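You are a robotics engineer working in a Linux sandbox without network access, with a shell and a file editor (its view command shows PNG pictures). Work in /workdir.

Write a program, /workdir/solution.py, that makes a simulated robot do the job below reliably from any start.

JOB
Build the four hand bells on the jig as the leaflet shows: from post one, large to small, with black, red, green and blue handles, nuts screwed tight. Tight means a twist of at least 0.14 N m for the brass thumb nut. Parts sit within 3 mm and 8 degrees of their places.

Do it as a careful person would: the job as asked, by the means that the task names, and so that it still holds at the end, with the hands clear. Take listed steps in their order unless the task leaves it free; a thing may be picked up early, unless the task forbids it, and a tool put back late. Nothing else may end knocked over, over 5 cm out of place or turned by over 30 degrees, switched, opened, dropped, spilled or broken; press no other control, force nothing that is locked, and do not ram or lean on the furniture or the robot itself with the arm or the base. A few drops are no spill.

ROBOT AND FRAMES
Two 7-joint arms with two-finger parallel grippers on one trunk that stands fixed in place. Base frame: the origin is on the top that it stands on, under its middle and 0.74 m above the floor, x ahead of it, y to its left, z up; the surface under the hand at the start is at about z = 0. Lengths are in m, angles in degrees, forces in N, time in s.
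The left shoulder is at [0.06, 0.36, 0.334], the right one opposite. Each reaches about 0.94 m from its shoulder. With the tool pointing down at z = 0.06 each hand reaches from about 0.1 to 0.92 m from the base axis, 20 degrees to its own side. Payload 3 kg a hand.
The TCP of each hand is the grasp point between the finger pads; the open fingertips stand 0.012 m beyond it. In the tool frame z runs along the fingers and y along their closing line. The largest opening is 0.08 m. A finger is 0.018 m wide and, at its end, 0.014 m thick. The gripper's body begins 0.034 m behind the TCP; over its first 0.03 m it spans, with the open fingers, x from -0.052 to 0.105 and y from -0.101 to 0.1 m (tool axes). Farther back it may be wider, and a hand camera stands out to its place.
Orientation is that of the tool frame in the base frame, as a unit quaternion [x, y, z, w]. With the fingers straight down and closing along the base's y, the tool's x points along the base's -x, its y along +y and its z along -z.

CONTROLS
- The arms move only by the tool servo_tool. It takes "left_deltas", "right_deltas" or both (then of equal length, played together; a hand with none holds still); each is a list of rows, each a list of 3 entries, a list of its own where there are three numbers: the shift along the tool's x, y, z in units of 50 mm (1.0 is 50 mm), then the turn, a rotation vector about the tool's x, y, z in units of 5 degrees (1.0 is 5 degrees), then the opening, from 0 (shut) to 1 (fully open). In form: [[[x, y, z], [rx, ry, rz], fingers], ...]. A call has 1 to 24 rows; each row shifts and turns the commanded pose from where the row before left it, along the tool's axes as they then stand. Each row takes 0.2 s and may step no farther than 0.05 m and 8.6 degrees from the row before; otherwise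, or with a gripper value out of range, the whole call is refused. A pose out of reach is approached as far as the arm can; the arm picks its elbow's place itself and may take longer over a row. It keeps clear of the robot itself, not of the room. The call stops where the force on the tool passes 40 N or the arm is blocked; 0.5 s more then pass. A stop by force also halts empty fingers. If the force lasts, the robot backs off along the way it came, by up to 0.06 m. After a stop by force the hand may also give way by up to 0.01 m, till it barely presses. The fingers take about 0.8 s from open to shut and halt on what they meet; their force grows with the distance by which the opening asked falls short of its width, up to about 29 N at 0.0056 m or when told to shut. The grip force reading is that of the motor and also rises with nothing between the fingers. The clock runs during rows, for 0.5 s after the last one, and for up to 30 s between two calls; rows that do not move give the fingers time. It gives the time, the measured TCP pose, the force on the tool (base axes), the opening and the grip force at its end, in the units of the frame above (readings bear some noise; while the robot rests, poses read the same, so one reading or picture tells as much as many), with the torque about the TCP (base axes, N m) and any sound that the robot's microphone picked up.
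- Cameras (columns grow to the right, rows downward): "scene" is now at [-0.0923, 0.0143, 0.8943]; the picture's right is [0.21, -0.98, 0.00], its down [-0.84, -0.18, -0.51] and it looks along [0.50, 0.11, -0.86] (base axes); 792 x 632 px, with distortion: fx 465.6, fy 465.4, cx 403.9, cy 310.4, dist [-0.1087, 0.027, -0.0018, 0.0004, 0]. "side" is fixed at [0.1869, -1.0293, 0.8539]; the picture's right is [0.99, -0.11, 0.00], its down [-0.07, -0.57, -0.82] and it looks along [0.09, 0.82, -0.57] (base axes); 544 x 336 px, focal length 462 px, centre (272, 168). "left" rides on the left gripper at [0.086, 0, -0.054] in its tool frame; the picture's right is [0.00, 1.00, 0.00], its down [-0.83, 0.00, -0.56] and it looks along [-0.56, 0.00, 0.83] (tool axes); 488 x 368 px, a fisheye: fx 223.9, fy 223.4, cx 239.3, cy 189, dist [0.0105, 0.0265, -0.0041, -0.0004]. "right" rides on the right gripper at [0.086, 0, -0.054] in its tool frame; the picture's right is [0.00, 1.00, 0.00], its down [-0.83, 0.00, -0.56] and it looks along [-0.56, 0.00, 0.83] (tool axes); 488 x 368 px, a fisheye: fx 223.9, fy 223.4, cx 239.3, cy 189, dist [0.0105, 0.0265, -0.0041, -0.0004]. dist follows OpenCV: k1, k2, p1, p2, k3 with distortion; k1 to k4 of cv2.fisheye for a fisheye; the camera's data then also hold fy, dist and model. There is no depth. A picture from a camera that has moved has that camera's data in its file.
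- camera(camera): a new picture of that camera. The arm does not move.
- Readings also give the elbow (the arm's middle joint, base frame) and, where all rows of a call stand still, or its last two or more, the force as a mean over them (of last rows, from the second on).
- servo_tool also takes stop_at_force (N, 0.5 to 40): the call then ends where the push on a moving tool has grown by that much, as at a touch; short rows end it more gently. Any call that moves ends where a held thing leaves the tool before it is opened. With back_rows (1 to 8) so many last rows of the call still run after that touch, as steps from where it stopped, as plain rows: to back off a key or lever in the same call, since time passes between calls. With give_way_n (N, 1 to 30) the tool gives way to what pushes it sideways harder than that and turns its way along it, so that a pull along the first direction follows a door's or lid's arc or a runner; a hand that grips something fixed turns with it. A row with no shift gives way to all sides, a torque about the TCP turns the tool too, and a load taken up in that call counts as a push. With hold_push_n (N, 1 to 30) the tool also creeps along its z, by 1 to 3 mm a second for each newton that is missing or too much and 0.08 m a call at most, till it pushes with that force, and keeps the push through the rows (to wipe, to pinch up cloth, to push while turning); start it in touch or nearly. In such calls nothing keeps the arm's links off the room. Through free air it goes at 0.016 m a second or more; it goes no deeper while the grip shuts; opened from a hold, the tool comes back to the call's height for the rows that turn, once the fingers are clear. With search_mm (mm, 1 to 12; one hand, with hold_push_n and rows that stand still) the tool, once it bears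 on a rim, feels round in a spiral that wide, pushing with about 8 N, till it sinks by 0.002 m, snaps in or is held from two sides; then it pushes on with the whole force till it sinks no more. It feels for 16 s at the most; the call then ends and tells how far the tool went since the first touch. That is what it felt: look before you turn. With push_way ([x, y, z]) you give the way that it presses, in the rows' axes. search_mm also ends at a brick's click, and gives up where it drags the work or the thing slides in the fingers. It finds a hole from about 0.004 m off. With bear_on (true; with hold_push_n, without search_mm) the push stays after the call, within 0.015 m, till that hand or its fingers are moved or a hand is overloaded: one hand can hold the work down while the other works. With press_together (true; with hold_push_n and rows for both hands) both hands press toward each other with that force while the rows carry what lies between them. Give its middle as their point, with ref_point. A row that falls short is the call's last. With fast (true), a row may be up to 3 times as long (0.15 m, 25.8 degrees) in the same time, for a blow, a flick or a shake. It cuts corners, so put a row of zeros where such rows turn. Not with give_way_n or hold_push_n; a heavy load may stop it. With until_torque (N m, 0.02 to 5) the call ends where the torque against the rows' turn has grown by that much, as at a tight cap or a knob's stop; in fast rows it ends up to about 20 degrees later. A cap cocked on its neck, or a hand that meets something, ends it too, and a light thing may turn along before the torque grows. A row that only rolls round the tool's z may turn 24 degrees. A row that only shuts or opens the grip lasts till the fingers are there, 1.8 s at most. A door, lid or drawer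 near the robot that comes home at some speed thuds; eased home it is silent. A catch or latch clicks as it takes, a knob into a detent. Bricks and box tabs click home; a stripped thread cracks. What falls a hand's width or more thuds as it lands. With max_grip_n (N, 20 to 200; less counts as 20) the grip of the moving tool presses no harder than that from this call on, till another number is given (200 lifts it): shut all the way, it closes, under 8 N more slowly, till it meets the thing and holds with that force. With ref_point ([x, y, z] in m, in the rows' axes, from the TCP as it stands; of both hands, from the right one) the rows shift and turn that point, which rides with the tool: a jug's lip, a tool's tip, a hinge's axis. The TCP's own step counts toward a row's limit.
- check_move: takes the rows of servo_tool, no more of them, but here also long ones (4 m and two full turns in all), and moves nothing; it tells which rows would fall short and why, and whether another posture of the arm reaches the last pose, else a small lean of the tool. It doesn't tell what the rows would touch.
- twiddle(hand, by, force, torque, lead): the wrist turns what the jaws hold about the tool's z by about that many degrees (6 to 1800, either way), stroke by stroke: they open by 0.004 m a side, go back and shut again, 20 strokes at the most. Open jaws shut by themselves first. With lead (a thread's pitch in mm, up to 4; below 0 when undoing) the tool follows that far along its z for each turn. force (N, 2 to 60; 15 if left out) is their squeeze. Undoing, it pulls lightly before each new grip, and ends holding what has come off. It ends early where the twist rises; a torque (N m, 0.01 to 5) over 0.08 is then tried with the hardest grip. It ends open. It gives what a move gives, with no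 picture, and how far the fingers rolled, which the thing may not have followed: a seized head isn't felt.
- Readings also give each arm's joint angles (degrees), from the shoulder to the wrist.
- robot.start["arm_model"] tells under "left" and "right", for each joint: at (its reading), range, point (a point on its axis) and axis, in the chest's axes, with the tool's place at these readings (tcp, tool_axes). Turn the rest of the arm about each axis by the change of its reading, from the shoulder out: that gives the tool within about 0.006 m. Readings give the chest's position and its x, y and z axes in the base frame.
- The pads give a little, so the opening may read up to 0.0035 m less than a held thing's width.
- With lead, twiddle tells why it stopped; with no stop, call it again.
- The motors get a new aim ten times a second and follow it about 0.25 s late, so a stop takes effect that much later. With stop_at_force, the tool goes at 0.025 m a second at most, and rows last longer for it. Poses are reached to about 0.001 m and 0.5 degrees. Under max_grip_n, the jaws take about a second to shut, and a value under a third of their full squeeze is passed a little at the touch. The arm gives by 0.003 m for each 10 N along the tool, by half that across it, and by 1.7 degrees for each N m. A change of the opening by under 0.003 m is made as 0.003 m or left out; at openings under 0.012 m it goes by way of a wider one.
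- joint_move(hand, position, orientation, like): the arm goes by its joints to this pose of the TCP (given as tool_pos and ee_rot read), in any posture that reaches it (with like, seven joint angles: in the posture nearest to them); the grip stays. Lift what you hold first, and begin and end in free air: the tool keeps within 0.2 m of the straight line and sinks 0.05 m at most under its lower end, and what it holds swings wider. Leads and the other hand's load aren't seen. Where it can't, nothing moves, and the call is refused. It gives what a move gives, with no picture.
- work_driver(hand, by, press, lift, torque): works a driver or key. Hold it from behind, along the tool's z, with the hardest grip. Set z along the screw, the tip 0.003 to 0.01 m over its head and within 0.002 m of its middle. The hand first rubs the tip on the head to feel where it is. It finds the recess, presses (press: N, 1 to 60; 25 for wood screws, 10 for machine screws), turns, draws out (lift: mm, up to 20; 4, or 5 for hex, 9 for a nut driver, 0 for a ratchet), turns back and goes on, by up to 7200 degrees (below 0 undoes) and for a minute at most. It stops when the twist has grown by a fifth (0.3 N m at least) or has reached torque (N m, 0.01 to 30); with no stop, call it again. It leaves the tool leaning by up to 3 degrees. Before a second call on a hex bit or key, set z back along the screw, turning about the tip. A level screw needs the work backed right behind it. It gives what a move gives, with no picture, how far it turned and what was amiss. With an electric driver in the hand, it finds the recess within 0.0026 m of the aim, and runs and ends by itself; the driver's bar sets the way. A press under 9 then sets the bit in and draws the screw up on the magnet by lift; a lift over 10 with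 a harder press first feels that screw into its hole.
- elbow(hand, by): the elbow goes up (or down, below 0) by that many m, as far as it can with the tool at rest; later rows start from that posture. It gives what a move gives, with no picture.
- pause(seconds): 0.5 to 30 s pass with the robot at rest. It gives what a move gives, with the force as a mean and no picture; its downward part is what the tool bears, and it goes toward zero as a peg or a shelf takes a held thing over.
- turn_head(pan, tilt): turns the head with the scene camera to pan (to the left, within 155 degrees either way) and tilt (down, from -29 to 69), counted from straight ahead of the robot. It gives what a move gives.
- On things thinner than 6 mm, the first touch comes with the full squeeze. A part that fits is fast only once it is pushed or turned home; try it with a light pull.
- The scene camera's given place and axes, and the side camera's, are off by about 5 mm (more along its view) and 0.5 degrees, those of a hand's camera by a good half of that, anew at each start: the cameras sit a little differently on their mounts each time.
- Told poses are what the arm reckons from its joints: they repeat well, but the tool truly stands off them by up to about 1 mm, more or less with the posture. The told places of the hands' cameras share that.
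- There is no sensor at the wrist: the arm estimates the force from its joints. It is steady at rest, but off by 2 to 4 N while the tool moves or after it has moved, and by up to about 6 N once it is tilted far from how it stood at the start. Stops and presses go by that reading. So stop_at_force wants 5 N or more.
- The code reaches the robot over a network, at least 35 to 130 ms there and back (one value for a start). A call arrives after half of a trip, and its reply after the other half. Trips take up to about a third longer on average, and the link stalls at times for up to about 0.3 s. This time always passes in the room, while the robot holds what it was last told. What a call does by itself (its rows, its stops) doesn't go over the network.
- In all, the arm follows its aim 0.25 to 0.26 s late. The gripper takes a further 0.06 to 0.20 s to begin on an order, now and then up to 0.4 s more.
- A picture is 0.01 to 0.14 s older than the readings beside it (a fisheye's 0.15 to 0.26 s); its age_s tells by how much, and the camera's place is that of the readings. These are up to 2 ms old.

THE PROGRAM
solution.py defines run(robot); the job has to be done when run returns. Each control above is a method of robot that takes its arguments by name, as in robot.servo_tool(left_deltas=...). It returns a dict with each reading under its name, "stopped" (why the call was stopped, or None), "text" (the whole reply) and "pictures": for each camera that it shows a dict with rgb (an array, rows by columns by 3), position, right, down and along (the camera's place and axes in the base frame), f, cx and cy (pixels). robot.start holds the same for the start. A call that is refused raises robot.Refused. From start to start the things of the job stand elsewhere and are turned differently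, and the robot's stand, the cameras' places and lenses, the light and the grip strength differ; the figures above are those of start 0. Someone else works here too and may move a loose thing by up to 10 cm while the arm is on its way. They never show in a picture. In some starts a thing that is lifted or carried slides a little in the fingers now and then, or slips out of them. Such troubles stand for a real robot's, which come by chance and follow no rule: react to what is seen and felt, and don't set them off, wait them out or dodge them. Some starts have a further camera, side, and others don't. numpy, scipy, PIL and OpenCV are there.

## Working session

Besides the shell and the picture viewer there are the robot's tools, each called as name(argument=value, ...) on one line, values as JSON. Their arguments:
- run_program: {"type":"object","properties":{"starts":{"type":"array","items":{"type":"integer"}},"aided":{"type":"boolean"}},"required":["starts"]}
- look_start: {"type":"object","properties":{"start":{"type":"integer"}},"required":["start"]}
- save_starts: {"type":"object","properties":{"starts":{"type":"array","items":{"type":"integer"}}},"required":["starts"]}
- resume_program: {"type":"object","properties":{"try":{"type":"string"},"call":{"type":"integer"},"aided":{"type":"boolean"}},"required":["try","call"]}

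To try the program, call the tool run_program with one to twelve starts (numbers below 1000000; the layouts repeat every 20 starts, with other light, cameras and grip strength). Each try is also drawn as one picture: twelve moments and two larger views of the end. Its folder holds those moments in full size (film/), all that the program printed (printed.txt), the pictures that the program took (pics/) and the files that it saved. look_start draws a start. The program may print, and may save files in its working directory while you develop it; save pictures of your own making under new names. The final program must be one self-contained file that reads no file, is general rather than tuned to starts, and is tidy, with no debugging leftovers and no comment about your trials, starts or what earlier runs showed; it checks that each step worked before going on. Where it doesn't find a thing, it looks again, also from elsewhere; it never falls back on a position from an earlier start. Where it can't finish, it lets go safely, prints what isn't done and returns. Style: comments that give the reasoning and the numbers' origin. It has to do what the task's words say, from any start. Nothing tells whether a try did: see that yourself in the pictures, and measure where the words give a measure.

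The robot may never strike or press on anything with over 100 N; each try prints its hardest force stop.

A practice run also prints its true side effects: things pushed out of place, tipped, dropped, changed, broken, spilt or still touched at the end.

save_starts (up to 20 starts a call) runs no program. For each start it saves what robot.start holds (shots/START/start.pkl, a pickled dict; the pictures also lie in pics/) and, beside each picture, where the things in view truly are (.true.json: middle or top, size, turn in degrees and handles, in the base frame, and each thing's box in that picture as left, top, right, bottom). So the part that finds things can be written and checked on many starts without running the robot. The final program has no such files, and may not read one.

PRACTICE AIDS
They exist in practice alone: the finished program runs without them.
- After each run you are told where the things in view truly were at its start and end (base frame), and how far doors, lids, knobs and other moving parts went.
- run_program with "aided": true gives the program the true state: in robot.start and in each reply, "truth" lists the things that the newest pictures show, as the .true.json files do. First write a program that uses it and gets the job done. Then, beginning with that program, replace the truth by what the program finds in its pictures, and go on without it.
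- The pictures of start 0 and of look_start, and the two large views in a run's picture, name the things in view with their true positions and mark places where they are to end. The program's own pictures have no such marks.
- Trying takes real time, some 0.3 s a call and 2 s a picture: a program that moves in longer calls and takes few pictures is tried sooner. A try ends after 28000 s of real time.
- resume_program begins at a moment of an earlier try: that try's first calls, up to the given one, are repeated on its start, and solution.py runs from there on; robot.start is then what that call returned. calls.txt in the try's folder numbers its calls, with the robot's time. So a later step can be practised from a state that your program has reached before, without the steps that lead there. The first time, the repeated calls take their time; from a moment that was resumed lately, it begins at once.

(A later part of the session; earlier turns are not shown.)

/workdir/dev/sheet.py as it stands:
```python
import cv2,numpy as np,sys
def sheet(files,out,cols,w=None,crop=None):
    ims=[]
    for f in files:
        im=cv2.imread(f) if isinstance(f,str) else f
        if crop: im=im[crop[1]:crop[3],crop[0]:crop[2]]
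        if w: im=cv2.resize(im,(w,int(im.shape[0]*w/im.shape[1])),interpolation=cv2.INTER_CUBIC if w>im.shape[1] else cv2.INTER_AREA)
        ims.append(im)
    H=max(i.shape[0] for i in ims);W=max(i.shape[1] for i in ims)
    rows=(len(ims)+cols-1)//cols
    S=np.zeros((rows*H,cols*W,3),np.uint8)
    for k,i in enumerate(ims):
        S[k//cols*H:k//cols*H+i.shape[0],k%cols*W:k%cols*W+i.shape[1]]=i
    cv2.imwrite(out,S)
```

View /workdir/dev/a.png

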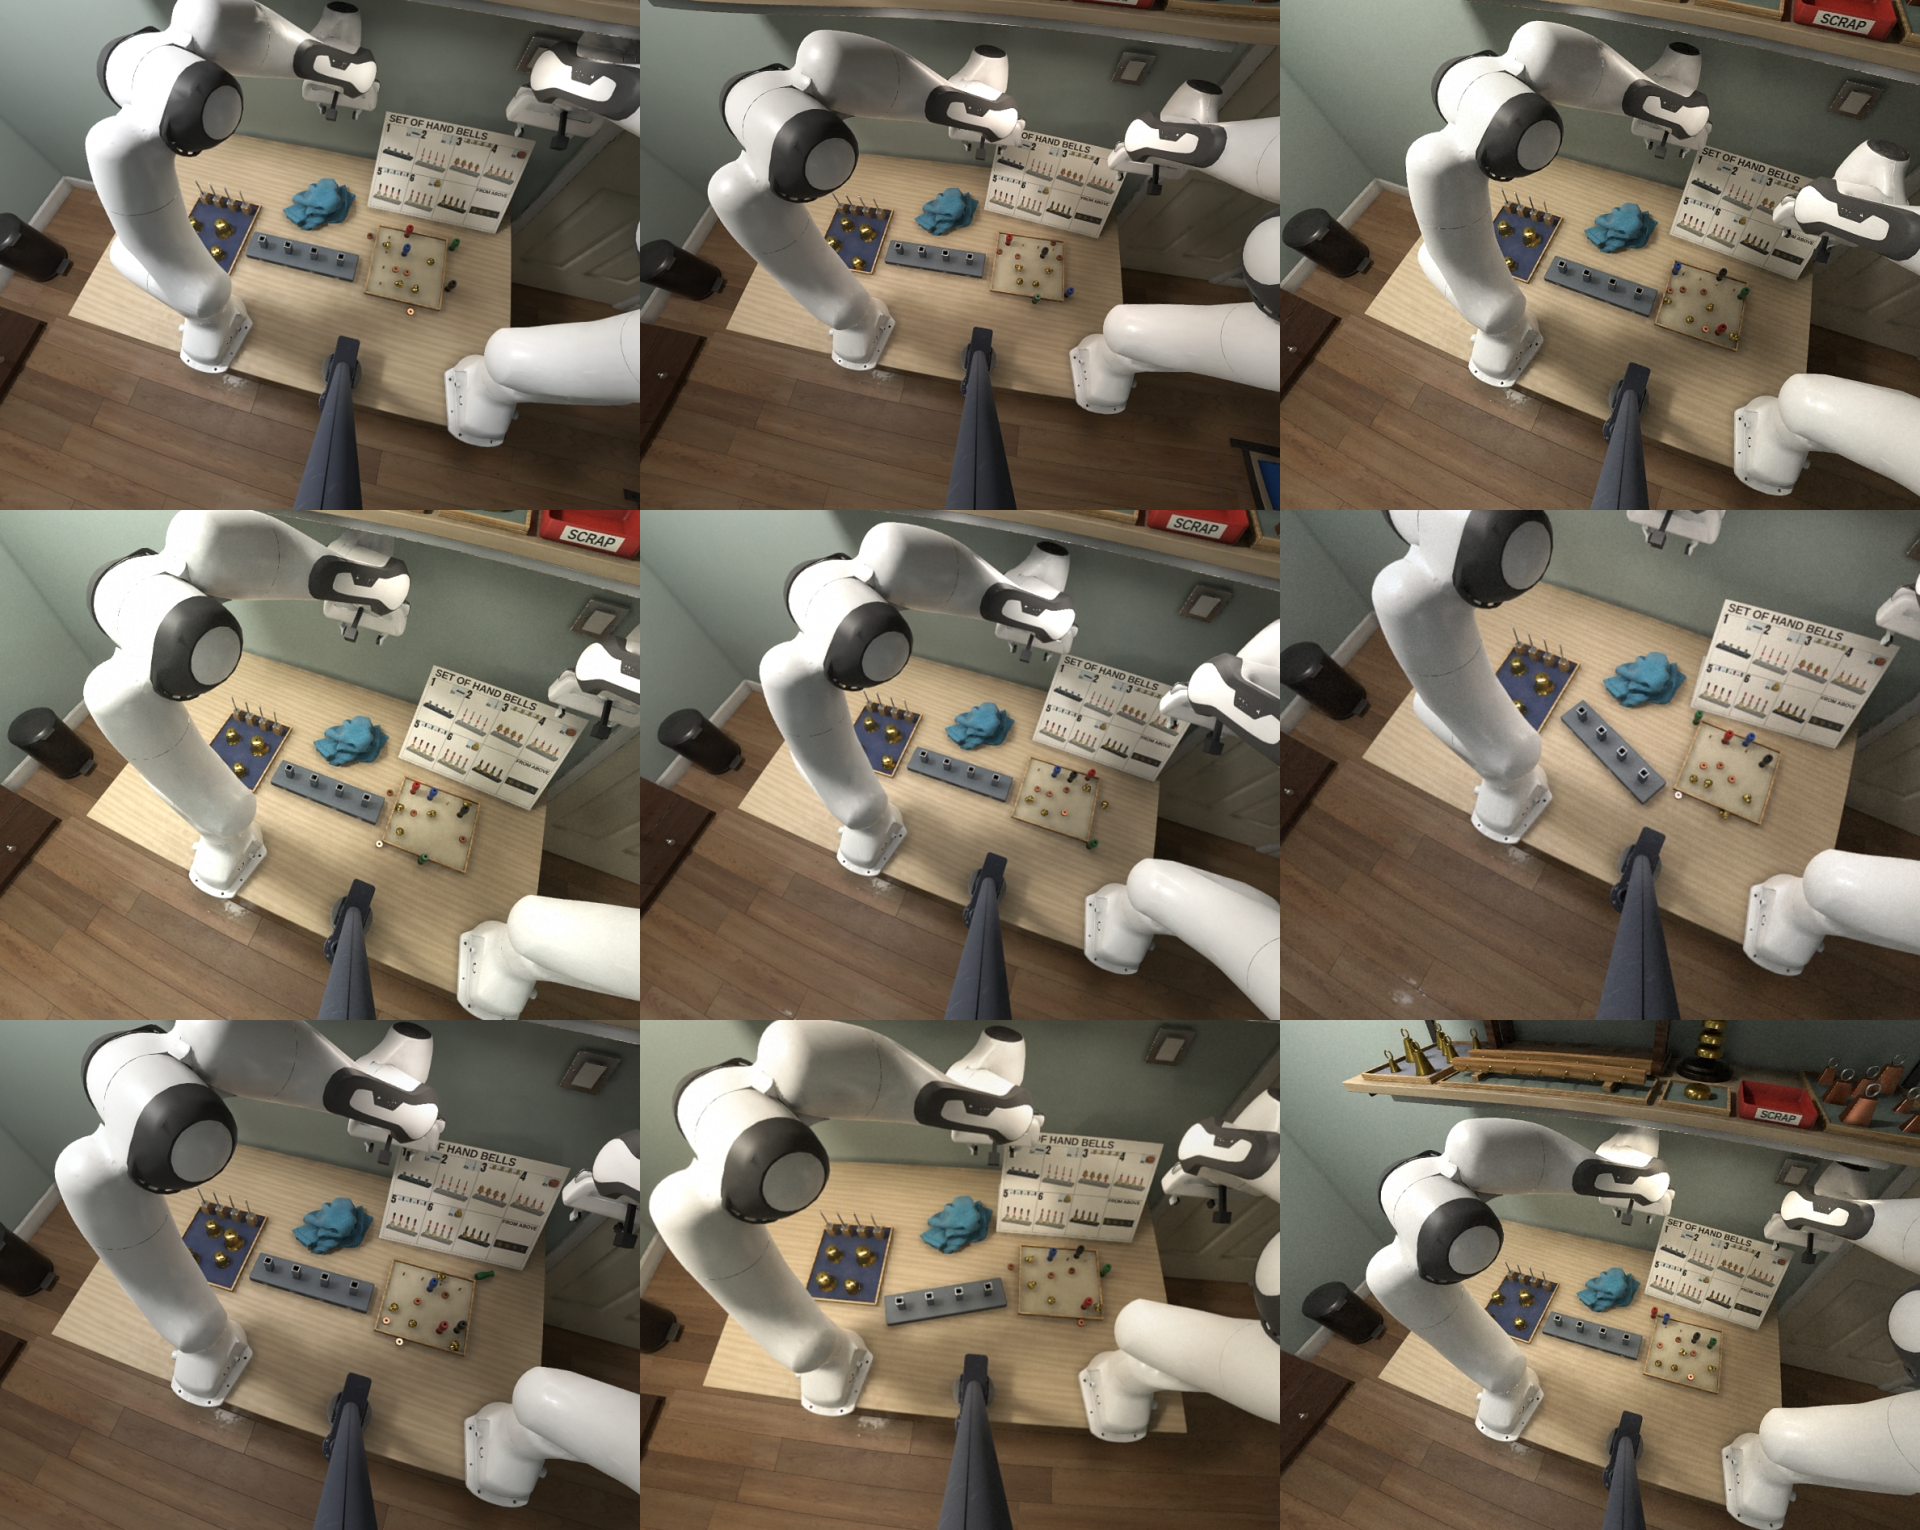

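View /workdir/dev/b.png

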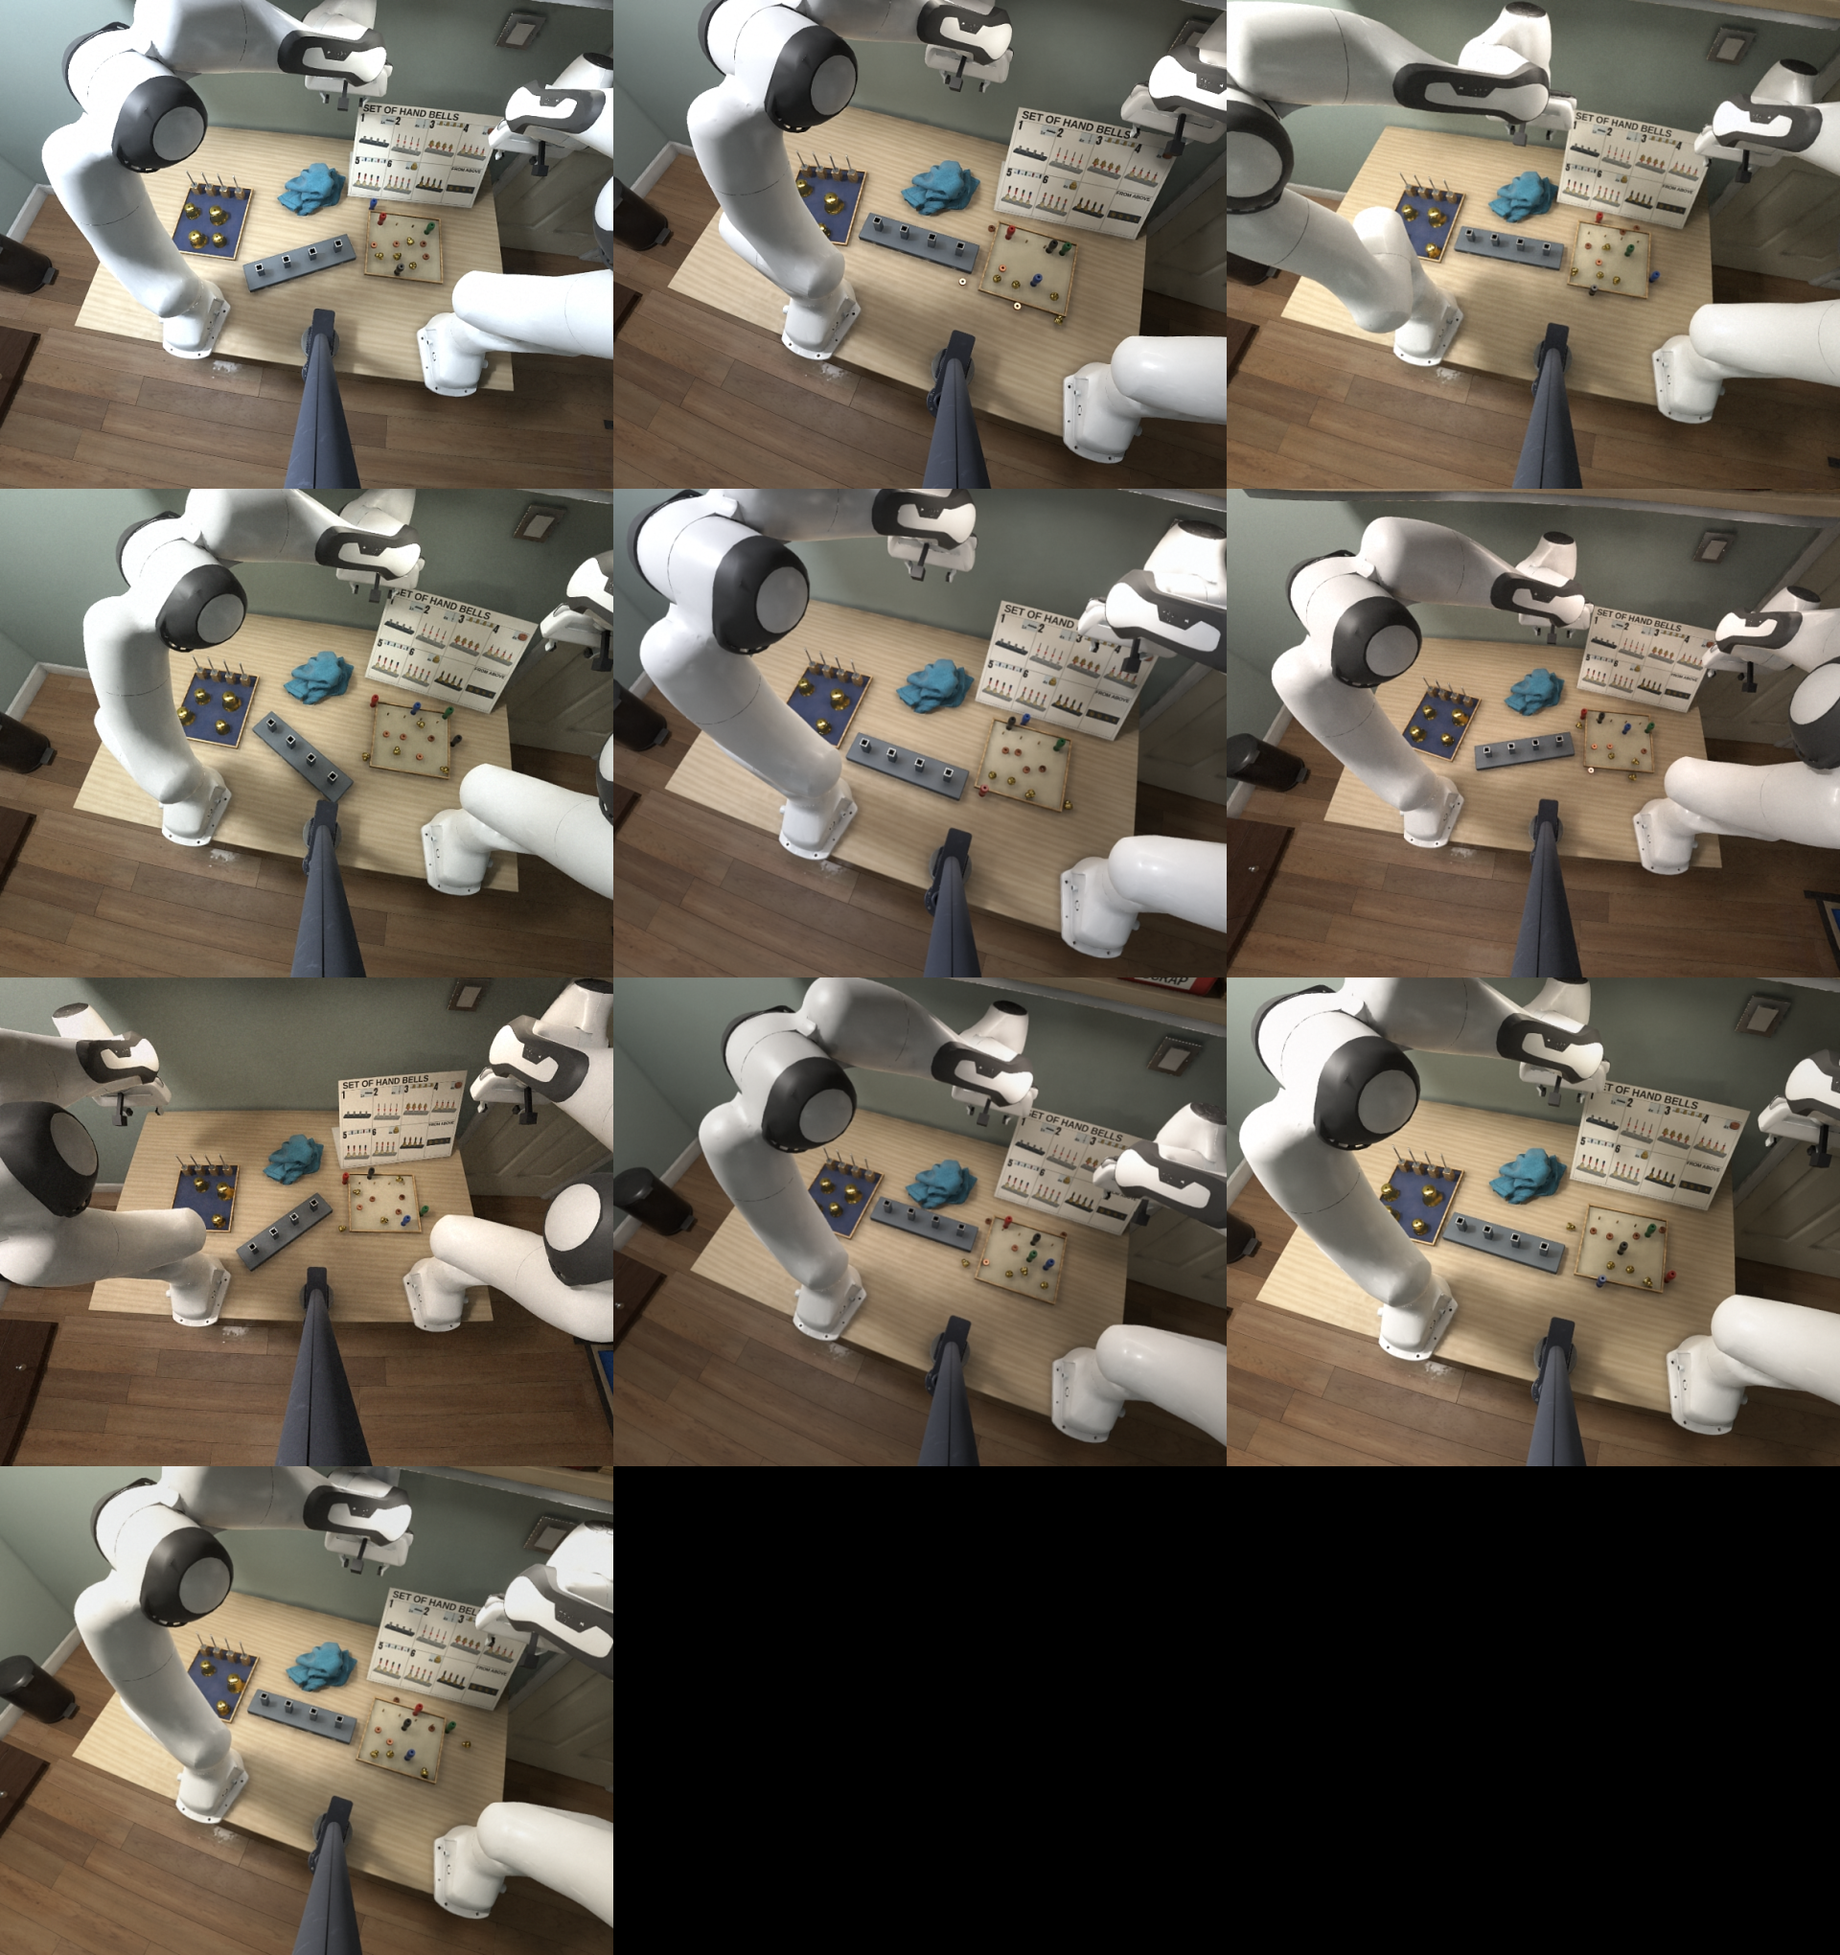

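```bash
cd /workdir; python3 - <<'E'
import json,glob,pickle
for s in range(20):
    T=json.load(open(f'/workdir/shots/{s}/pics/000_scene.true.json'))['things']
    d=pickle.load(open(f'shots/{s}/start.pkl','rb'))
    j=[t for t in T if 'jig' in t['name']][0]
    r=[t for t in T if 'rod' in t['name']]
    print(s,'jig',j['centre'][:2],j['yaw'],'rod',r[0]['centre'][:2],r[0]['yaw'],list(d['pictures'].keys())[3:],d['left_tool_pos'],d['right_tool_pos'],d['pictures']['scene']['rgb'].shape,d['pictures']['left']['rgb'].shape,d['pictures']['left']['f'],d['pictures']['right']['f'], d['chest position'])
    for t in T:
        if t['tilt']!=0 or t['foot_top_z'][0] not in (0,0.006,0.033): print('    ',t)
E
cat shots/7/pics/000_right.true.json | head -c 600
```

```text
0 jig [0.295, 0.19] -90.0 rod [0.43, 0.57] -90.0 ['side'] [0.5381, 0.6133, 0.266] [0.4511, -0.3312, 0.3246] (632, 792, 3) (368, 488, 3) 223.9 223.9 [0.0002, 0.0, 0.334]
1 jig [0.295, 0.19] -90.0 rod [0.412, 0.558] -92.0 ['side'] [0.6498, 0.1681, 0.2542] [0.5927, -0.3372, 0.35] (632, 792, 3) (368, 488, 3) 223.9 223.9 [0.0001, 0.0, 0.334]
2 jig [0.295, 0.19] -90.0 rod [0.43, 0.57] -90.0 ['side'] [0.555, 0.0732, 0.2706] [0.5086, -0.3642, 0.2807] (632, 792, 3) (368, 488, 3) 223.9 223.9 [0.0002, 0.0001, 0.3341]
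3 jig [0.273, 0.18] -91.0 rod [0.43, 0.57] -90.0 ['side'] [0.6213, 0.1101, 0.2623] [0.4517, -0.2856, 0.2609] (632, 792, 3) (368, 488, 3) 223.9 223.9 [0.0001, -0.0001, 0.3341]
4 jig [0.295, 0.19] -90.0 rod [0.43, 0.57] -90.0 ['side'] [0.5865, 0.2176, 0.3443] [0.5551, -0.3385, 0.3199] (632, 792, 3) (368, 488, 3) 223.9 223.9 [-0.0, 0.0, 0.3341]
5 jig [0.295, 0.19] -90.0 rod [0.426, 0.579] -88.0 ['side'] [0.5877, 0.0851, 0.2922] [0.438, -0.335, 0.336] (632, 792, 3) (368, 488, 3) 223.9 223.9 [0.0, -0.0001, 0.3338]
6 jig [0.247, 0.184] -114.0 rod [0.43, 0.57] -90.0 ['side'] [0.6331, 0.218, 0.3478] [0.5776, -0.3348, 0.3385] (632, 792, 3) (368, 488, 3) 223.9 223.9 [-0.0001, 0.0001, 0.334]
7 jig [0.295, 0.19] -90.0 rod [0.43, 0.57] -90.0 ['side'] [0.5546, 0.0717, 0.2789] [0.465, -0.3859, 0.3161] (632, 792, 3) (368, 488, 3) 223.9 223.9 [-0.0, -0.0, 0.334]
     {'name': 'green bell handle', 'centre': [0.46, -0.262, 0.01], 'size': [0.02, 0.02, 0.052], 'yaw': -149.0, 'tilt': 87, 'foot_top_z': [-0.002, 0.021], 'box': [587, 310, 612, 323]}
8 jig [0.233, 0.096] 105.0 rod [0.43, 0.47] -90.0 ['side'] [0.5303, -0.0042, 0.282] [0.4309, -0.4861, 0.2731] (632, 792, 3) (368, 488, 3) 223.9 223.9 [-0.0002, -0.0001, 0.3341]
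9 jig [0.295, 0.19] -90.0 rod [0.431, 0.562] -91.0 ['side'] [0.5441, 0.13, 0.3413] [0.5816, -0.341, 0.3061] (632, 792, 3) (368, 488, 3) 223.9 223.9 [0.0, 0.0001, 0.3339]
10 jig [0.225, 0.089] -64.0 rod [0.43, 0.47] -90.0 ['side'] [0.5769, 0.0172, 0.3139] [0.4942, -0.455, 0.2706] (632, 792, 3) (368, 488, 3) 223.9 223.9 [0.0, -0.0001, 0.334]
11 jig [0.295, 0.19] -90.0 rod [0.408, 0.601] -79.0 ['side'] [0.6301, 0.1793, 0.2899] [0.5631, -0.2811, 0.3286] (632, 792, 3) (368, 488, 3) 223.9 223.9 [0.0, -0.0002, 0.3339]
12 jig [0.295, 0.19] -90.0 rod [0.43, 0.57] -90.0 ['side'] [0.462, 0.1494, 0.3348] [0.517, -0.353, 0.2753] (632, 792, 3) (368, 488, 3) 223.9 223.9 [-0.0002, 0.0003, 0.334]
13 jig [0.213, 0.096] -123.0 rod [0.428, 0.468] -91.0 ['side'] [0.5942, -0.0302, 0.2971] [0.4508, -0.494, 0.3522] (632, 792, 3) (368, 488, 3) 223.9 223.9 [0.0001, 0.0001, 0.334]
14 jig [0.217, 0.185] 87.0 rod [0.43, 0.57] -90.0 ['side'] [0.5927, 0.238, 0.3334] [0.4859, -0.2139, 0.3275] (632, 792, 3) (368, 488, 3) 223.9 223.9 [-0.0, 0.0, 0.3339]
15 jig [0.248, 0.097] 106.0 rod [0.439, 0.471] -101.0 ['side'] [0.5384, 0.0343, 0.2678] [0.4559, -0.4934, 0.2501] (632, 792, 3) (368, 488, 3) 223.9 223.9 [0.0001, -0.0001, 0.334]
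16 jig [0.214, 0.103] 130.0 rod [0.43, 0.47] -90.0 ['side'] [0.4577, 0.4953, 0.2957] [0.4262, -0.4596, 0.3549] (632, 792, 3) (368, 488, 3) 223.9 223.9 [-0.0001, -0.0, 0.3342]
17 jig [0.331, 0.193] 90.0 rod [0.43, 0.57] -90.0 ['side'] [0.5589, 0.0918, 0.2891] [0.4328, -0.2912, 0.2628] (632, 792, 3) (368, 488, 3) 223.9 223.9 [0.0, 0.0001, 0.3338]
18 jig [0.26, 0.201] 85.0 rod [0.43, 0.57] -90.0 ['side'] [0.5699, 0.117, 0.2759] [0.4937, -0.4115, 0.3268] (632, 792, 3) (368, 488, 3) 223.9 223.9 [-0.0, -0.0001, 0.334]
19 jig [0.295, 0.19] -90.0 rod [0.416, 0.586] -86.0 ['side'] [0.597, 0.1207, 0.3492] [0.4511, -0.2591, 0.3519] (632, 792, 3) (368, 488, 3) 223.9 223.9 [0.0001, 0.0, 0.3341]
{"time_s": 0.0, "things": [{"name": "hand bell jig", "centre": [0.295, 0.19, 0.035], "size": [0.33, 0.084, 0.07], "yaw": -90.0, "tilt": 0, "foot_top_z": [0.0, 0.07], "box": [430, 14, 494, 89]}, {"name": "clapper rod", "centre": [0.43, 0.57, 0.078], "size": [0.021, 0.021, 0.09], "yaw": -90.0, "tilt": 0, "foot_top_z": [0.033, 0.123]}, {"name": "bell cup", "centre": [0.35, 0.447, 0.031], "size": [0.058, 0.06, 0.049], "yaw": 90.0, "tilt": 0, "foot_top_z": [0.006, 0.055]}, {"name": "copper ferrule", "centre": [0.247, -0.029, 0.011], "size": [0.018, 0.018, 0.01], "yaw": 2.0, "tilt": 0, "foot_top_z":
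```

```bash
cd /workdir/dev; cat > cam.py <<'E'
import numpy as np,cv2,json,pickle
class Cam:
    def __init__(s,p):
        s.pos=np.array(p['position'],float); s.R=np.array([p['right'],p['down'],p['along']],float)
        s.K=np.array([[p['f'],0,p['cx']],[0,p.get('fy',p['f']),p['cy']],[0,0,1.]])
        s.model=p.get('model'); s.d=np.array(p.get('dist',[0,0,0,0,0]),float)
        s.rgb=p.get('rgb')
    def proj(s,P):
        P=np.atleast_2d(np.array(P,float)); c=(P-s.pos)@s.R.T
        if s.model=='fisheye':
            r=np.hypot(c[:,0],c[:,1])+1e-12; th=np.arctan2(r,c[:,2]); t2=th*th
            td=th*(1+t2*(s.d[0]+t2*(s.d[1]+t2*(s.d[2]+t2*s.d[3]))))
            return np.c_[s.K[0,0]*td*c[:,0]/r+s.K[0,2],s.K[1,1]*td*c[:,1]/r+s.K[1,2]]
        return cv2.projectPoints(c,np.zeros(3),np.zeros(3),s.K,s.d)[0][:,0]
    def ray(s,uv):
        uv=np.array(uv,float).reshape(-1,1,2)
        n=cv2.fisheye.undistortPoints(uv,s.K,s.d) if s.model=='fisheye' else cv2.undistortPoints(uv,s.K,s.d)
        d=np.c_[n[:,0],np.ones(len(n))]@s.R
        return d/np.linalg.norm(d,axis=1)[:,None]
    def plane(s,uv,z):
        d=s.ray(uv); return s.pos+d*((z-s.pos[2])/d[:,2])[:,None]
def tri(rays):
    A=np.zeros((3,3));b=np.zeros(3)
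    for o,d in rays:
        M=np.eye(3)-np.outer(d,d);A+=M;b+=M@o
    return np.linalg.solve(A,b)
def load(png):
    p=json.load(open(png[:-4]+'.json')); p['rgb']=cv2.imread(png)[...,::-1].copy(); return Cam(p)
E
python3 - <<'E'
from cam import *
s=load('../shots/0/pics/000_scene.png');r=load('../shots/0/pics/000_right.png')
print(s.plane([[447,304],[637,322]],0), r.plane([[410,127],[213,124]],0))
print(tri([(s.pos,s.ray([461,170])[0]),(r.pos,r.ray([443,269])[0])]))
print(tri([(s.pos,s.ray([660,186])[0]),(r.pos,r.ray([212,316])[0])]))
print('table',s.plane([[188,174],[24,449],[662,430],[655,318]],0))
print('tray',s.plane([[465,314],[574,333],[568,429],[448,405]],0.01))
print('cloth',s.plane([[333,290],[434,266],[395,242],[380,315]],0.01))
print('post',s.plane([[420,467],[448,470],[440,530]],0.02))
E
```

```text
[[ 4.63084120e-01  3.27818972e-02 -1.11022302e-16]
 [ 5.05403431e-01 -3.97173715e-01  0.00000000e+00]] [[ 4.64834469e-01  2.56258408e-02 -5.55111512e-17]
 [ 4.83850947e-01 -3.77275874e-01  0.00000000e+00]]
[0.65384688 0.05155821 0.22091212]
[ 0.70244013 -0.36784425  0.22858667]
table [[ 0.73570247  0.80982733  0.        ]
 [-0.05522838  0.8105245   0.        ]
 [ 0.26010178 -0.44032396  0.        ]
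 [ 0.52493423 -0.43999462  0.        ]]
tray [[ 0.43959996 -0.01044659  0.01      ]
 [ 0.44129408 -0.25101047  0.01      ]
 [ 0.22323922 -0.24643912  0.01      ]
 [ 0.22549823 -0.00761842  0.01      ]]
cloth [[0.44000656 0.29193086 0.01      ]
 [0.55372139 0.07918283 0.01      ]
 [0.60486066 0.18417743 0.01      ]
 [0.39834821 0.17198298 0.01      ]]
post [[ 0.09288211  0.02330981  0.02      ]
 [ 0.09795154 -0.02811755  0.02      ]
 [-0.00755084 -0.03191148  0.02      ]]
```

```bash
cd /workdir/dev; cat > base0.py <<'E'
import numpy as np, cv2, math
from scipy.spatial.transform import Rotation as Rot
DOWN=np.array([[-1.,0,0],[0,1,0],[0,0,-1]])
def orient(yaw=0,pitch=0):
    return Rot.from_euler('z',yaw,degrees=True).as_matrix()@Rot.from_euler('y',pitch,degrees=True).as_matrix()@DOWN
class Bot:
    def __init__(s,robot):
        s.r=robot; s.last=robot.start; s.grip={h:min(1,robot.start[h+'_finger_gap']/0.08) for h in('left','right')}
    def pose(s,h):
        return np.array(s.last[h+'_tool_pos'],float),Rot.from_quat(s.last[h+'_ee_rot']).as_matrix()
    def rows(s,p,R,p1,R1,g,step=0.045,n=None):
        rv=Rot.from_matrix(R.T@R1).as_rotvec()
        n=n or max(1,int(math.ceil(np.linalg.norm(p1-p)/step)),int(math.ceil(np.degrees(np.linalg.norm(rv))/8.3)))
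        out=[];dR=Rot.from_rotvec(rv/n).as_matrix()
        for i in range(n):
            out.append([list(map(float,R.T@((p1-p)/n)/0.05)),list(map(float,np.degrees(rv/n)/5)),g]); R=R@dR
        return out
    def go(s,h,p1,R1=None,g=None,step=0.045,**kw):
        p,R=s.pose(h); p1=np.array(p1,float)
        if R1 is None:R1=R
        if g is not None:s.grip[h]=g
        rows=s.rows(p,R,p1,R1,s.grip[h],step)
        for i in range(0,len(rows),24):
            s.last=s.r.servo_tool(**{h+'_deltas':rows[i:i+24]},**kw)
            if s.last['stopped']:break
        q,Q=s.pose(h)
        print(h,'go',p1.round(4),'err mm',((q-p1)*1e3).round(1),np.degrees(Rot.from_matrix(Q@R1.T).as_rotvec()).round(2),'F',s.last[h+'_ft_force'],'gap',s.last[h+'_finger_gap'],s.last['stopped'],list(s.last.get('pictures',{})),s.last['t'],s.last[h+'_joint angles'])
        return s.last
    def look(s,h,cam,target,yaw,g=None):
        cam=np.array(cam,float);d=np.array(target)-cam
        pitch=np.degrees(np.arctan2(np.hypot(d[0],d[1]),-d[2]))
        R=orient(yaw,34.1-pitch)
        s.go(h,cam-R@np.array([0.086,0,-0.054]),R,g)
        return s.r.camera(camera=h)
E
cat base0.py > ../solution.py; cat >> ../solution.py <<'E'
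def run(robot):
    b=Bot(robot)
    r=b.go('right',[0.40,-0.2,0.33],orient(0))
    print(r['text']); print(r.keys())
    for y in (-0.02,-0.125,-0.23,-0.33):
        for (cx,cz,tx,tz) in ((0.52,0.245,0.60,0.15),(0.45,0.15,0.52,0.055)):
            R=orient(0,0)
            # keep the fingers clear of the leaflet
            b.look('right',[cx-0.07,y,cz+0.045],[tx,y,tz],0)
    b.go('right',[0.33,-0.13,0.2],orient(0))
    c=robot.camera(camera='right'); print(c['text'],c.keys())
    b.go('right',[0.30,-0.13,0.09],orient(0));robot.camera(camera='right')
    b.go('right',[0.30,-0.05,0.045],orient(0));robot.camera(camera='right')
    b.go('right',[0.30,-0.13,0.25],orient(0))
    b.go('left',[0.35,0.5,0.25],orient(0));robot.camera(camera='left')
    b.go('left',[0.42,0.5,0.16],orient(0));robot.camera(camera='left')
    b.go('left',[0.33,0.47,0.1],orient(0));robot.camera(camera='left')
    b.go('left',[0.33,0.47,0.2],orient(0))
    b.go('left',[0.3,0.2,0.2],orient(0));robot.camera(camera='left')
    b.go('left',[0.295,0.3,0.1],orient(0));robot.camera(camera='left')
    b.go('left',[0.27,0.2,0.095],orient(0));robot.camera(camera='left')
    b.go('left',[0.34,0.3,0.1],orient(0,20));robot.camera(camera='left')
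    b.go('left',[0.3,0.3,0.25],orient(0))
E
```

```text
(no output)
```

run_program(starts=[0], aided=true)

```text
start 0: the program ran to its end; ended at 36 s after 40 calls; force stops 0; side effects: none; picture: runs/002_start0/film.png
truly, at the start (base frame, m): hand bell jig middle [0.295, 0.19, 0.035], turned -90.0 degrees; clapper rod middle [0.43, 0.57, 0.078], turned -90.0 degrees; bell cup middle [0.35, 0.447, 0.031], turned 90.0 degrees; copper ferrule middle [0.301, -0.051, 0.011], turned -50.0 degrees; black bell handle middle [0.232, -0.25, 0.026], turned 118.0 degrees; clapper rod middle [0.43, 0.52, 0.078], turned -90.0 degrees; bell cup middle [0.28, 0.526, 0.029], turned 17.0 degrees; copper ferrule middle [0.355, -0.078, 0.011], turned -146.0 degrees; red bell handle middle [0.41, -0.063, 0.032], turned -92.0 degrees; clapper rod middle [0.43, 0.47, 0.078], turned -90.0 degrees; bell cup middle [0.35, 0.543, 0.027], turned 90.0 degrees; copper ferrule middle [0.305, -0.131, 0.011], turned -7.0 degrees; green bell handle middle [0.369, -0.211, 0.032], turned 7.0 degrees; clapper rod middle [0.43, 0.42, 0.078], turned -90.0 degrees; bell cup middle [0.235, 0.421, 0.025], turned 58.0 degrees; copper ferrule middle [0.204, -0.189, 0.005], turned -171.0 degrees
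truly, at the end (base frame, m): hand bell jig middle [0.295, 0.19, 0.035], turned -90.0 degrees; clapper rod middle [0.43, 0.57, 0.078], turned -90.0 degrees; bell cup middle [0.35, 0.447, 0.031], turned 90.0 degrees; copper ferrule middle [0.301, -0.051, 0.011], turned -50.0 degrees; black bell handle middle [0.232, -0.25, 0.026], turned 118.0 degrees; clapper rod middle [0.43, 0.52, 0.078], turned -90.0 degrees; bell cup middle [0.28, 0.526, 0.029], turned 17.0 degrees; copper ferrule middle [0.355, -0.078, 0.011], turned -146.0 degrees; red bell handle middle [0.41, -0.063, 0.032], turned -92.0 degrees; clapper rod middle [0.43, 0.47, 0.078], turned -90.0 degrees; bell cup middle [0.35, 0.543, 0.027], turned 90.0 degrees; copper ferrule middle [0.305, -0.131, 0.011], turned -7.0 degrees; green bell handle middle [0.369, -0.211, 0.032], turned 7.0 degrees; clapper rod middle [0.43, 0.42, 0.078], turned -90.0 degrees; bell cup middle [0.235, 0.421, 0.025], turned 58.0 degrees; copper ferrule middle [0.204, -0.189, 0.005], turned -171.0 degrees
 0.9, -0.8] gap 0.08 None [] 9.7 [-2.1, -2.9, 19.3, 156.5, -9.2, 15.9, 26.0]
right go [ 0.5459 -0.33    0.2565] err mm [ 0.1 -0.5  0.5] [ 0.47  0.59 -0.06] F [0.6, 0.9, -1.1] gap 0.08 None [] 11.1 [-4.9, -9.4, 8.6, 145.2, 1.9, 31.8, 2.4]
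right go [ 0.4747 -0.33    0.1582] err mm [ 0.  -0.3 -1.4] [-0.43 -0.58 -0.27] F [0.5, -0.2, 0.8] gap 0.08 None [] 12.3 [-5.6, -5.4, 10.0, 160.6, -1.7, 13.3, 6.3]
right go [ 0.33 -0.13  0.2 ] err mm [ 0.4 -0.6  1.5] [-0.11  0.23  0.11] F [1.6, 0.3, 0.3] gap 0.08 None [] 14.2 [16.8, -22.9, 26.1, 162.1, 15.5, 39.9, 29.0]
taken dict_keys(['stopped', 'text', 'taken', 'truth', 'pictures'])
right go [ 0.3  -0.13  0.09] err mm [ 0.3  0.7 -0.2] [ 0.   -0.11  0.23] F [0.8, 0.5, -0.8] gap 0.08 None [] 15.3 [11.5, -1.3, 33.2, 167.8, 3.0, 13.2, 41.6]
right go [ 0.3   -0.05   0.045] err mm [-0.8  0.1 -0.2] [0.11 0.   0.11] F [0.7, -1.0, 0.2] gap 0.08 None [] 16.6 [25.2, 16.7, 20.3, 154.5, -30.3, 11.2, 74.4]
right go [ 0.3  -0.13  0.25] err mm [ 0.1 -0.9  0.4] [ 0.23  0.   -0.34] F [0.2, -0.4, -0.3] gap 0.08 None [] 18.2 [17.1, -36.5, 28.6, 162.7, 21.3, 52.2, 27.8]
left go [0.35 0.5  0.25] err mm [-0.3  0.1 -0.8] [ 0.11 -0.11  0.  ] F [-0.4, 0.4, 0.2] gap 0.08 None [] 19.9 [-13.9, -35.7, -13.2, 164.9, -9.9, 50.4, -18.3]
left go [0.42 0.5  0.16] err mm [ 0.1 -0.2  0.9] [0.   0.11 0.  ] F [0.9, 0.5, 0.7] gap 0.08 None [] 21.1 [-8.0, -8.8, -14.1, 158.4, -4.2, 30.4, -18.2]
left go [0.33 0.47 0.1 ] err mm [-0.5 -0.5 -0.7] [0.11 0.   0.  ] F [1.8, 1.7, 0.4] gap 0.08 None [] 23.5 [19.8, -12.6, -53.6, 173.5, -36.7, 17.3, 2.3]
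left go [0.33 0.47 0.2 ] err mm [0.2 0.7 0.6] [ 0.   -0.23  0.  ] F [0.4, 0.5, -0.2] gap 0.08 None [] 24.7 [10.9, -42.4, -41.8, 171.4, -36.6, 49.0, 3.4]
left go [0.3 0.2 0.2] err mm [-0.6 -0.6  0.9] [-0.23  0.11  0.  ] F [1.2, 3.2, 1.0] gap 0.08 None [] 26.8 [83.5, -58.5, -60.7, 169.3, -55.6, 64.0, 73.2]
left go [0.295 0.3   0.1  ] err mm [  4.  -38.6  39. ] [-0.11  0.23  0.  ] F [-0.4, 0.9, 0.7] gap 0.08 None [] 31.2 [-34.2, -98.4, 88.9, 173.7, 89.8, 98.7, -27.9]
left go [0.27  0.2   0.095] err mm [-0.7  0.2 -0.1] [0.   0.34 0.11] F [-0.6, 1.8, 0.9] gap 0.08 None [] 32.2 [-21.8, -80.1, 96.1, 172.3, 94.6, 79.7, -13.9]
left go [0.34 0.3  0.1 ] err mm [0.1 0.2 1.1] [-0.13 -0.3  -0.09] F [0.2, 1.1, 2.0] gap 0.08 None [] 34.2 [-68.5, -53.6, 92.0, 158.0, 62.8, 71.5, -35.5]
left go [0.3  0.3  0.25] err mm [ 0.5 -1.4  0. ] [ 0.23 -0.23 -0.11] F [1.1, 0.9, -0.8] gap 0.08 None [] 35.6 [-34.5, -79.5, 52.8, 171.4, 51.8, 84.5, -27.8]
```

```bash
cd /workdir; ls runs/002_start0 runs/002_start0/pics; head -c 3000 runs/002_start0/printed.txt | cut -c1-400; head -20 runs/002_start0/calls.txt | cut -c1-200; cd dev; python3 -c "
from sheet import *
import glob
f=sorted(glob.glob('../runs/002_start0/pics/*right.png'));print(f)
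sheet(f[1:9],'a.png',2,w=900)
"
```

```text
runs/002_start0:
calls.txt
film
film.png
pics
printed.txt
solution.py

runs/002_start0/pics:
000_left.json
000_left.png
000_right.json
000_right.png
000_scene.json
000_scene.png
000_side.json
000_side.png
003_right.json
003_right.png
005_right.json
005_right.png
008_right.json
008_right.png
010_right.json
010_right.png
012_right.json
012_right.png
014_right.json
014_right.png
017_right.json
017_right.png
019_right.json
019_right.png
021_right.json
021_right.png
023_right.json
023_right.png
026_right.json
026_right.png
029_left.json
029_left.png
031_left.json
031_left.png
034_left.json
034_left.png
037_left.json
037_left.png
040_left.json
040_left.png
042_left.json
042_left.png
044_left.json
044_left.png
right go [ 0.4  -0.2   0.33] err mm [-0.3  0.3  0.3] [-0.11  0.    0.11] F [0.9, 0.2, -0.3] gap 0.08 None [] 1.5 [8.9, -31.5, 15.3, 148.8, 8.9, 62.2, 17.7]
t: 1.5
left_tool_pos: [0.5379, 0.6135, 0.266]
left_ee_rot: [0.0, 1.0, 0.0, 0.0]
left_ft_force: [0.1, 0.5, 0.0]
left_torque: [-0.08, 0.01, 0.0]
left_finger_gap: 0.08
left_grasp_force: 0.0
left_joint angles: [-10.5, 3.3, -17.6, 124.9, 1.3, 51.9, -28.9]
left_elbow: [0.151, 0.402, 0.6451]
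right_tool_pos: [0.3997, -0.1997, 0.3303]
right_ee_rot: [-0.001, 1.0, -0.001, 0.0]
right_ft_force: [0.9, 0.2, -0.3]
right_torque: [0.02, 0.08, -0.08]
right_finger_gap: 0.08
right_grasp_force: 0.2
right_joint angles: [8.9, -31.5, 15.3, 148.8, 8.9, 62.2, 17.7]
right_elbow: [-0.0402, -0.3529, 0.6451]
right joints allow a turn about the tool's z of: [130.0, -290.0]
chest position: [0.0002, 0.0, 0.334]
chest axes: [[1.0, 0.0, 0.0], [0.0, 1.0, 0.0], [0.0, 0.0, 1.0]]
head pan, tilt: [12.0, 59.3]
dict_keys(['stopped', 'text', 't', 'left_tool_pos', 'left_ee_rot', 'left_ft_force', 'left_torque', 'left_finger_gap', 'left_grasp_force', 'left_joint angles', 'left_elbow', 'right_tool_pos', 'right_ee_rot', 'right_ft_force', 'right_torque', 'right_finger_gap', 'right_grasp_force', 'right_joint angles', 'right_elbow', "right joints allow a turn about the tool's z of", 'chest position', 'chest axes'
right go [ 0.5459 -0.02    0.2565] err mm [ 0.9 -0.8  0.2] [ 0.04  0.02 -0.34] F [0.5, 0.4, -0.2] gap 0.08 None [] 3.3 [8.6, 9.3, 28.1, 122.6, -18.9, 40.2, 49.8]
right go [ 0.4747 -0.02    0.1582] err mm [ 0.   0.1 -0.7] [ 0.22 -0.24  0.14] F [0.9, 0.8, 0.3] gap 0.08 None [] 4.5 [12.8, 12.7, 26.1, 135.0, -27.6, 27.2, 61.7]
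right go [ 0.5459 -0.125   0.2565] err mm [ 0.6 -0.4  1.7] [-0.03  0.25  0.23] F [-0.2, -0.1, -0.3] gap 0.08 None [] 5.9 [2.3, -0.6, 24.3, 134.4, -9.3, 35.2, 33.5]
right go [ 0.4747 -0.125   0.1582] err mm [-0.4  0.5 -1.3] [-0.18 -0.35 -0.48] F [1.3, 0.3, 0.4] gap 0.08 None [] 7.1 [4.2, 3.7, 24.5, 147.6, -20.7, 20.5, 47.8]
right go [ 0.5459 -0.23    0.2565] err mm [ 1.2 -0.2  0.6] [0.19 0.25 0.37] F [0.1, 0.0, -0.2] gap 0.08 None [] 8.5 [-1.6, -6.7, 17.1, 142.0, -2.1, 32.2, 16.9]
right go [ 0.4747 -0.23    0.1582] err mm [ 0.1  0.  -0.7] [-0.23 -0.24 -0.02] F [1.0, 0.9, -0.8] gap 0.08 None [] 9.7 [-2.1, -2.9, 19.3, 156.5, -9.2, 15.9, 26.0]
right go [ 0.5459 -0.33    0.2565] err mm [ 0.1 -0.5  0.5] [ 0.47  0.59 -0.06] F [0.6, 0.9, -1.1] gap 0.08 None [] 11.1 [-4.9, -9.4, 8.6, 145.2, 1.9, 31.8, 2.4]
right go [ 0.4747 -0.33    0.1582] err mm [ 0.  -0.3 -1.4] [-0.43 -0.58 -0.27] F [0.5, -0.2, 0.8] gap 0.08 None [] 12.3 [-5.6, -5.4, 10.0, 160.6, -1.7, 13.3, 6.3]
right go [ 0.33 -0.13  0.2 ] err mm [ 0.4 -0.6  1.5] [-0.11  0.23  0.11] F [1.6, 0.3, 0.3] gap 0.08 None [] 14.2 [16.8, -22.9, 26.1, 162.1, 15.5, 39.9, 29.0]
taken dict_keys(['stopped', 'text', 'taken', 'truth', 'pictures'])
right go [ 0.3  -0.13  0.09] err mm [ 0.3  0.7 -0.2] [ 0.   -0.11  0.23] F [0.8, 0.5, -0.8] gap 0.08
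1 1.5 s servo_tool
2 3.3 s servo_tool
3 3.3 s camera
4 4.5 s servo_tool
5 4.5 s camera
6 5.9 s servo_tool
7 5.9 s camera
8 7.1 s servo_tool
9 7.2 s camera
10 8.5 s servo_tool
11 8.6 s camera
12 9.7 s servo_tool
13 9.8 s camera
14 11.1 s servo_tool
15 11.2 s camera
16 12.3 s servo_tool
17 12.4 s camera
18 14.2 s servo_tool
19 14.2 s camera
20 15.3 s servo_tool
['../runs/002_start0/pics/000_right.png', '../runs/002_start0/pics/003_right.png', '../runs/002_start0/pics/005_right.png', '../runs/002_start0/pics/008_right.png', '../runs/002_start0/pics/010_right.png', '../runs/002_start0/pics/012_right.png', '../runs/002_start0/pics/014_right.png', '../runs/002_start0/pics/017_right.png', '../runs/002_start0/pics/019_right.png', '../runs/002_start0/pics/021_right.png', '../runs/002_start0/pics/023_right.png', '../runs/002_start0/pics/026_right.png']
```

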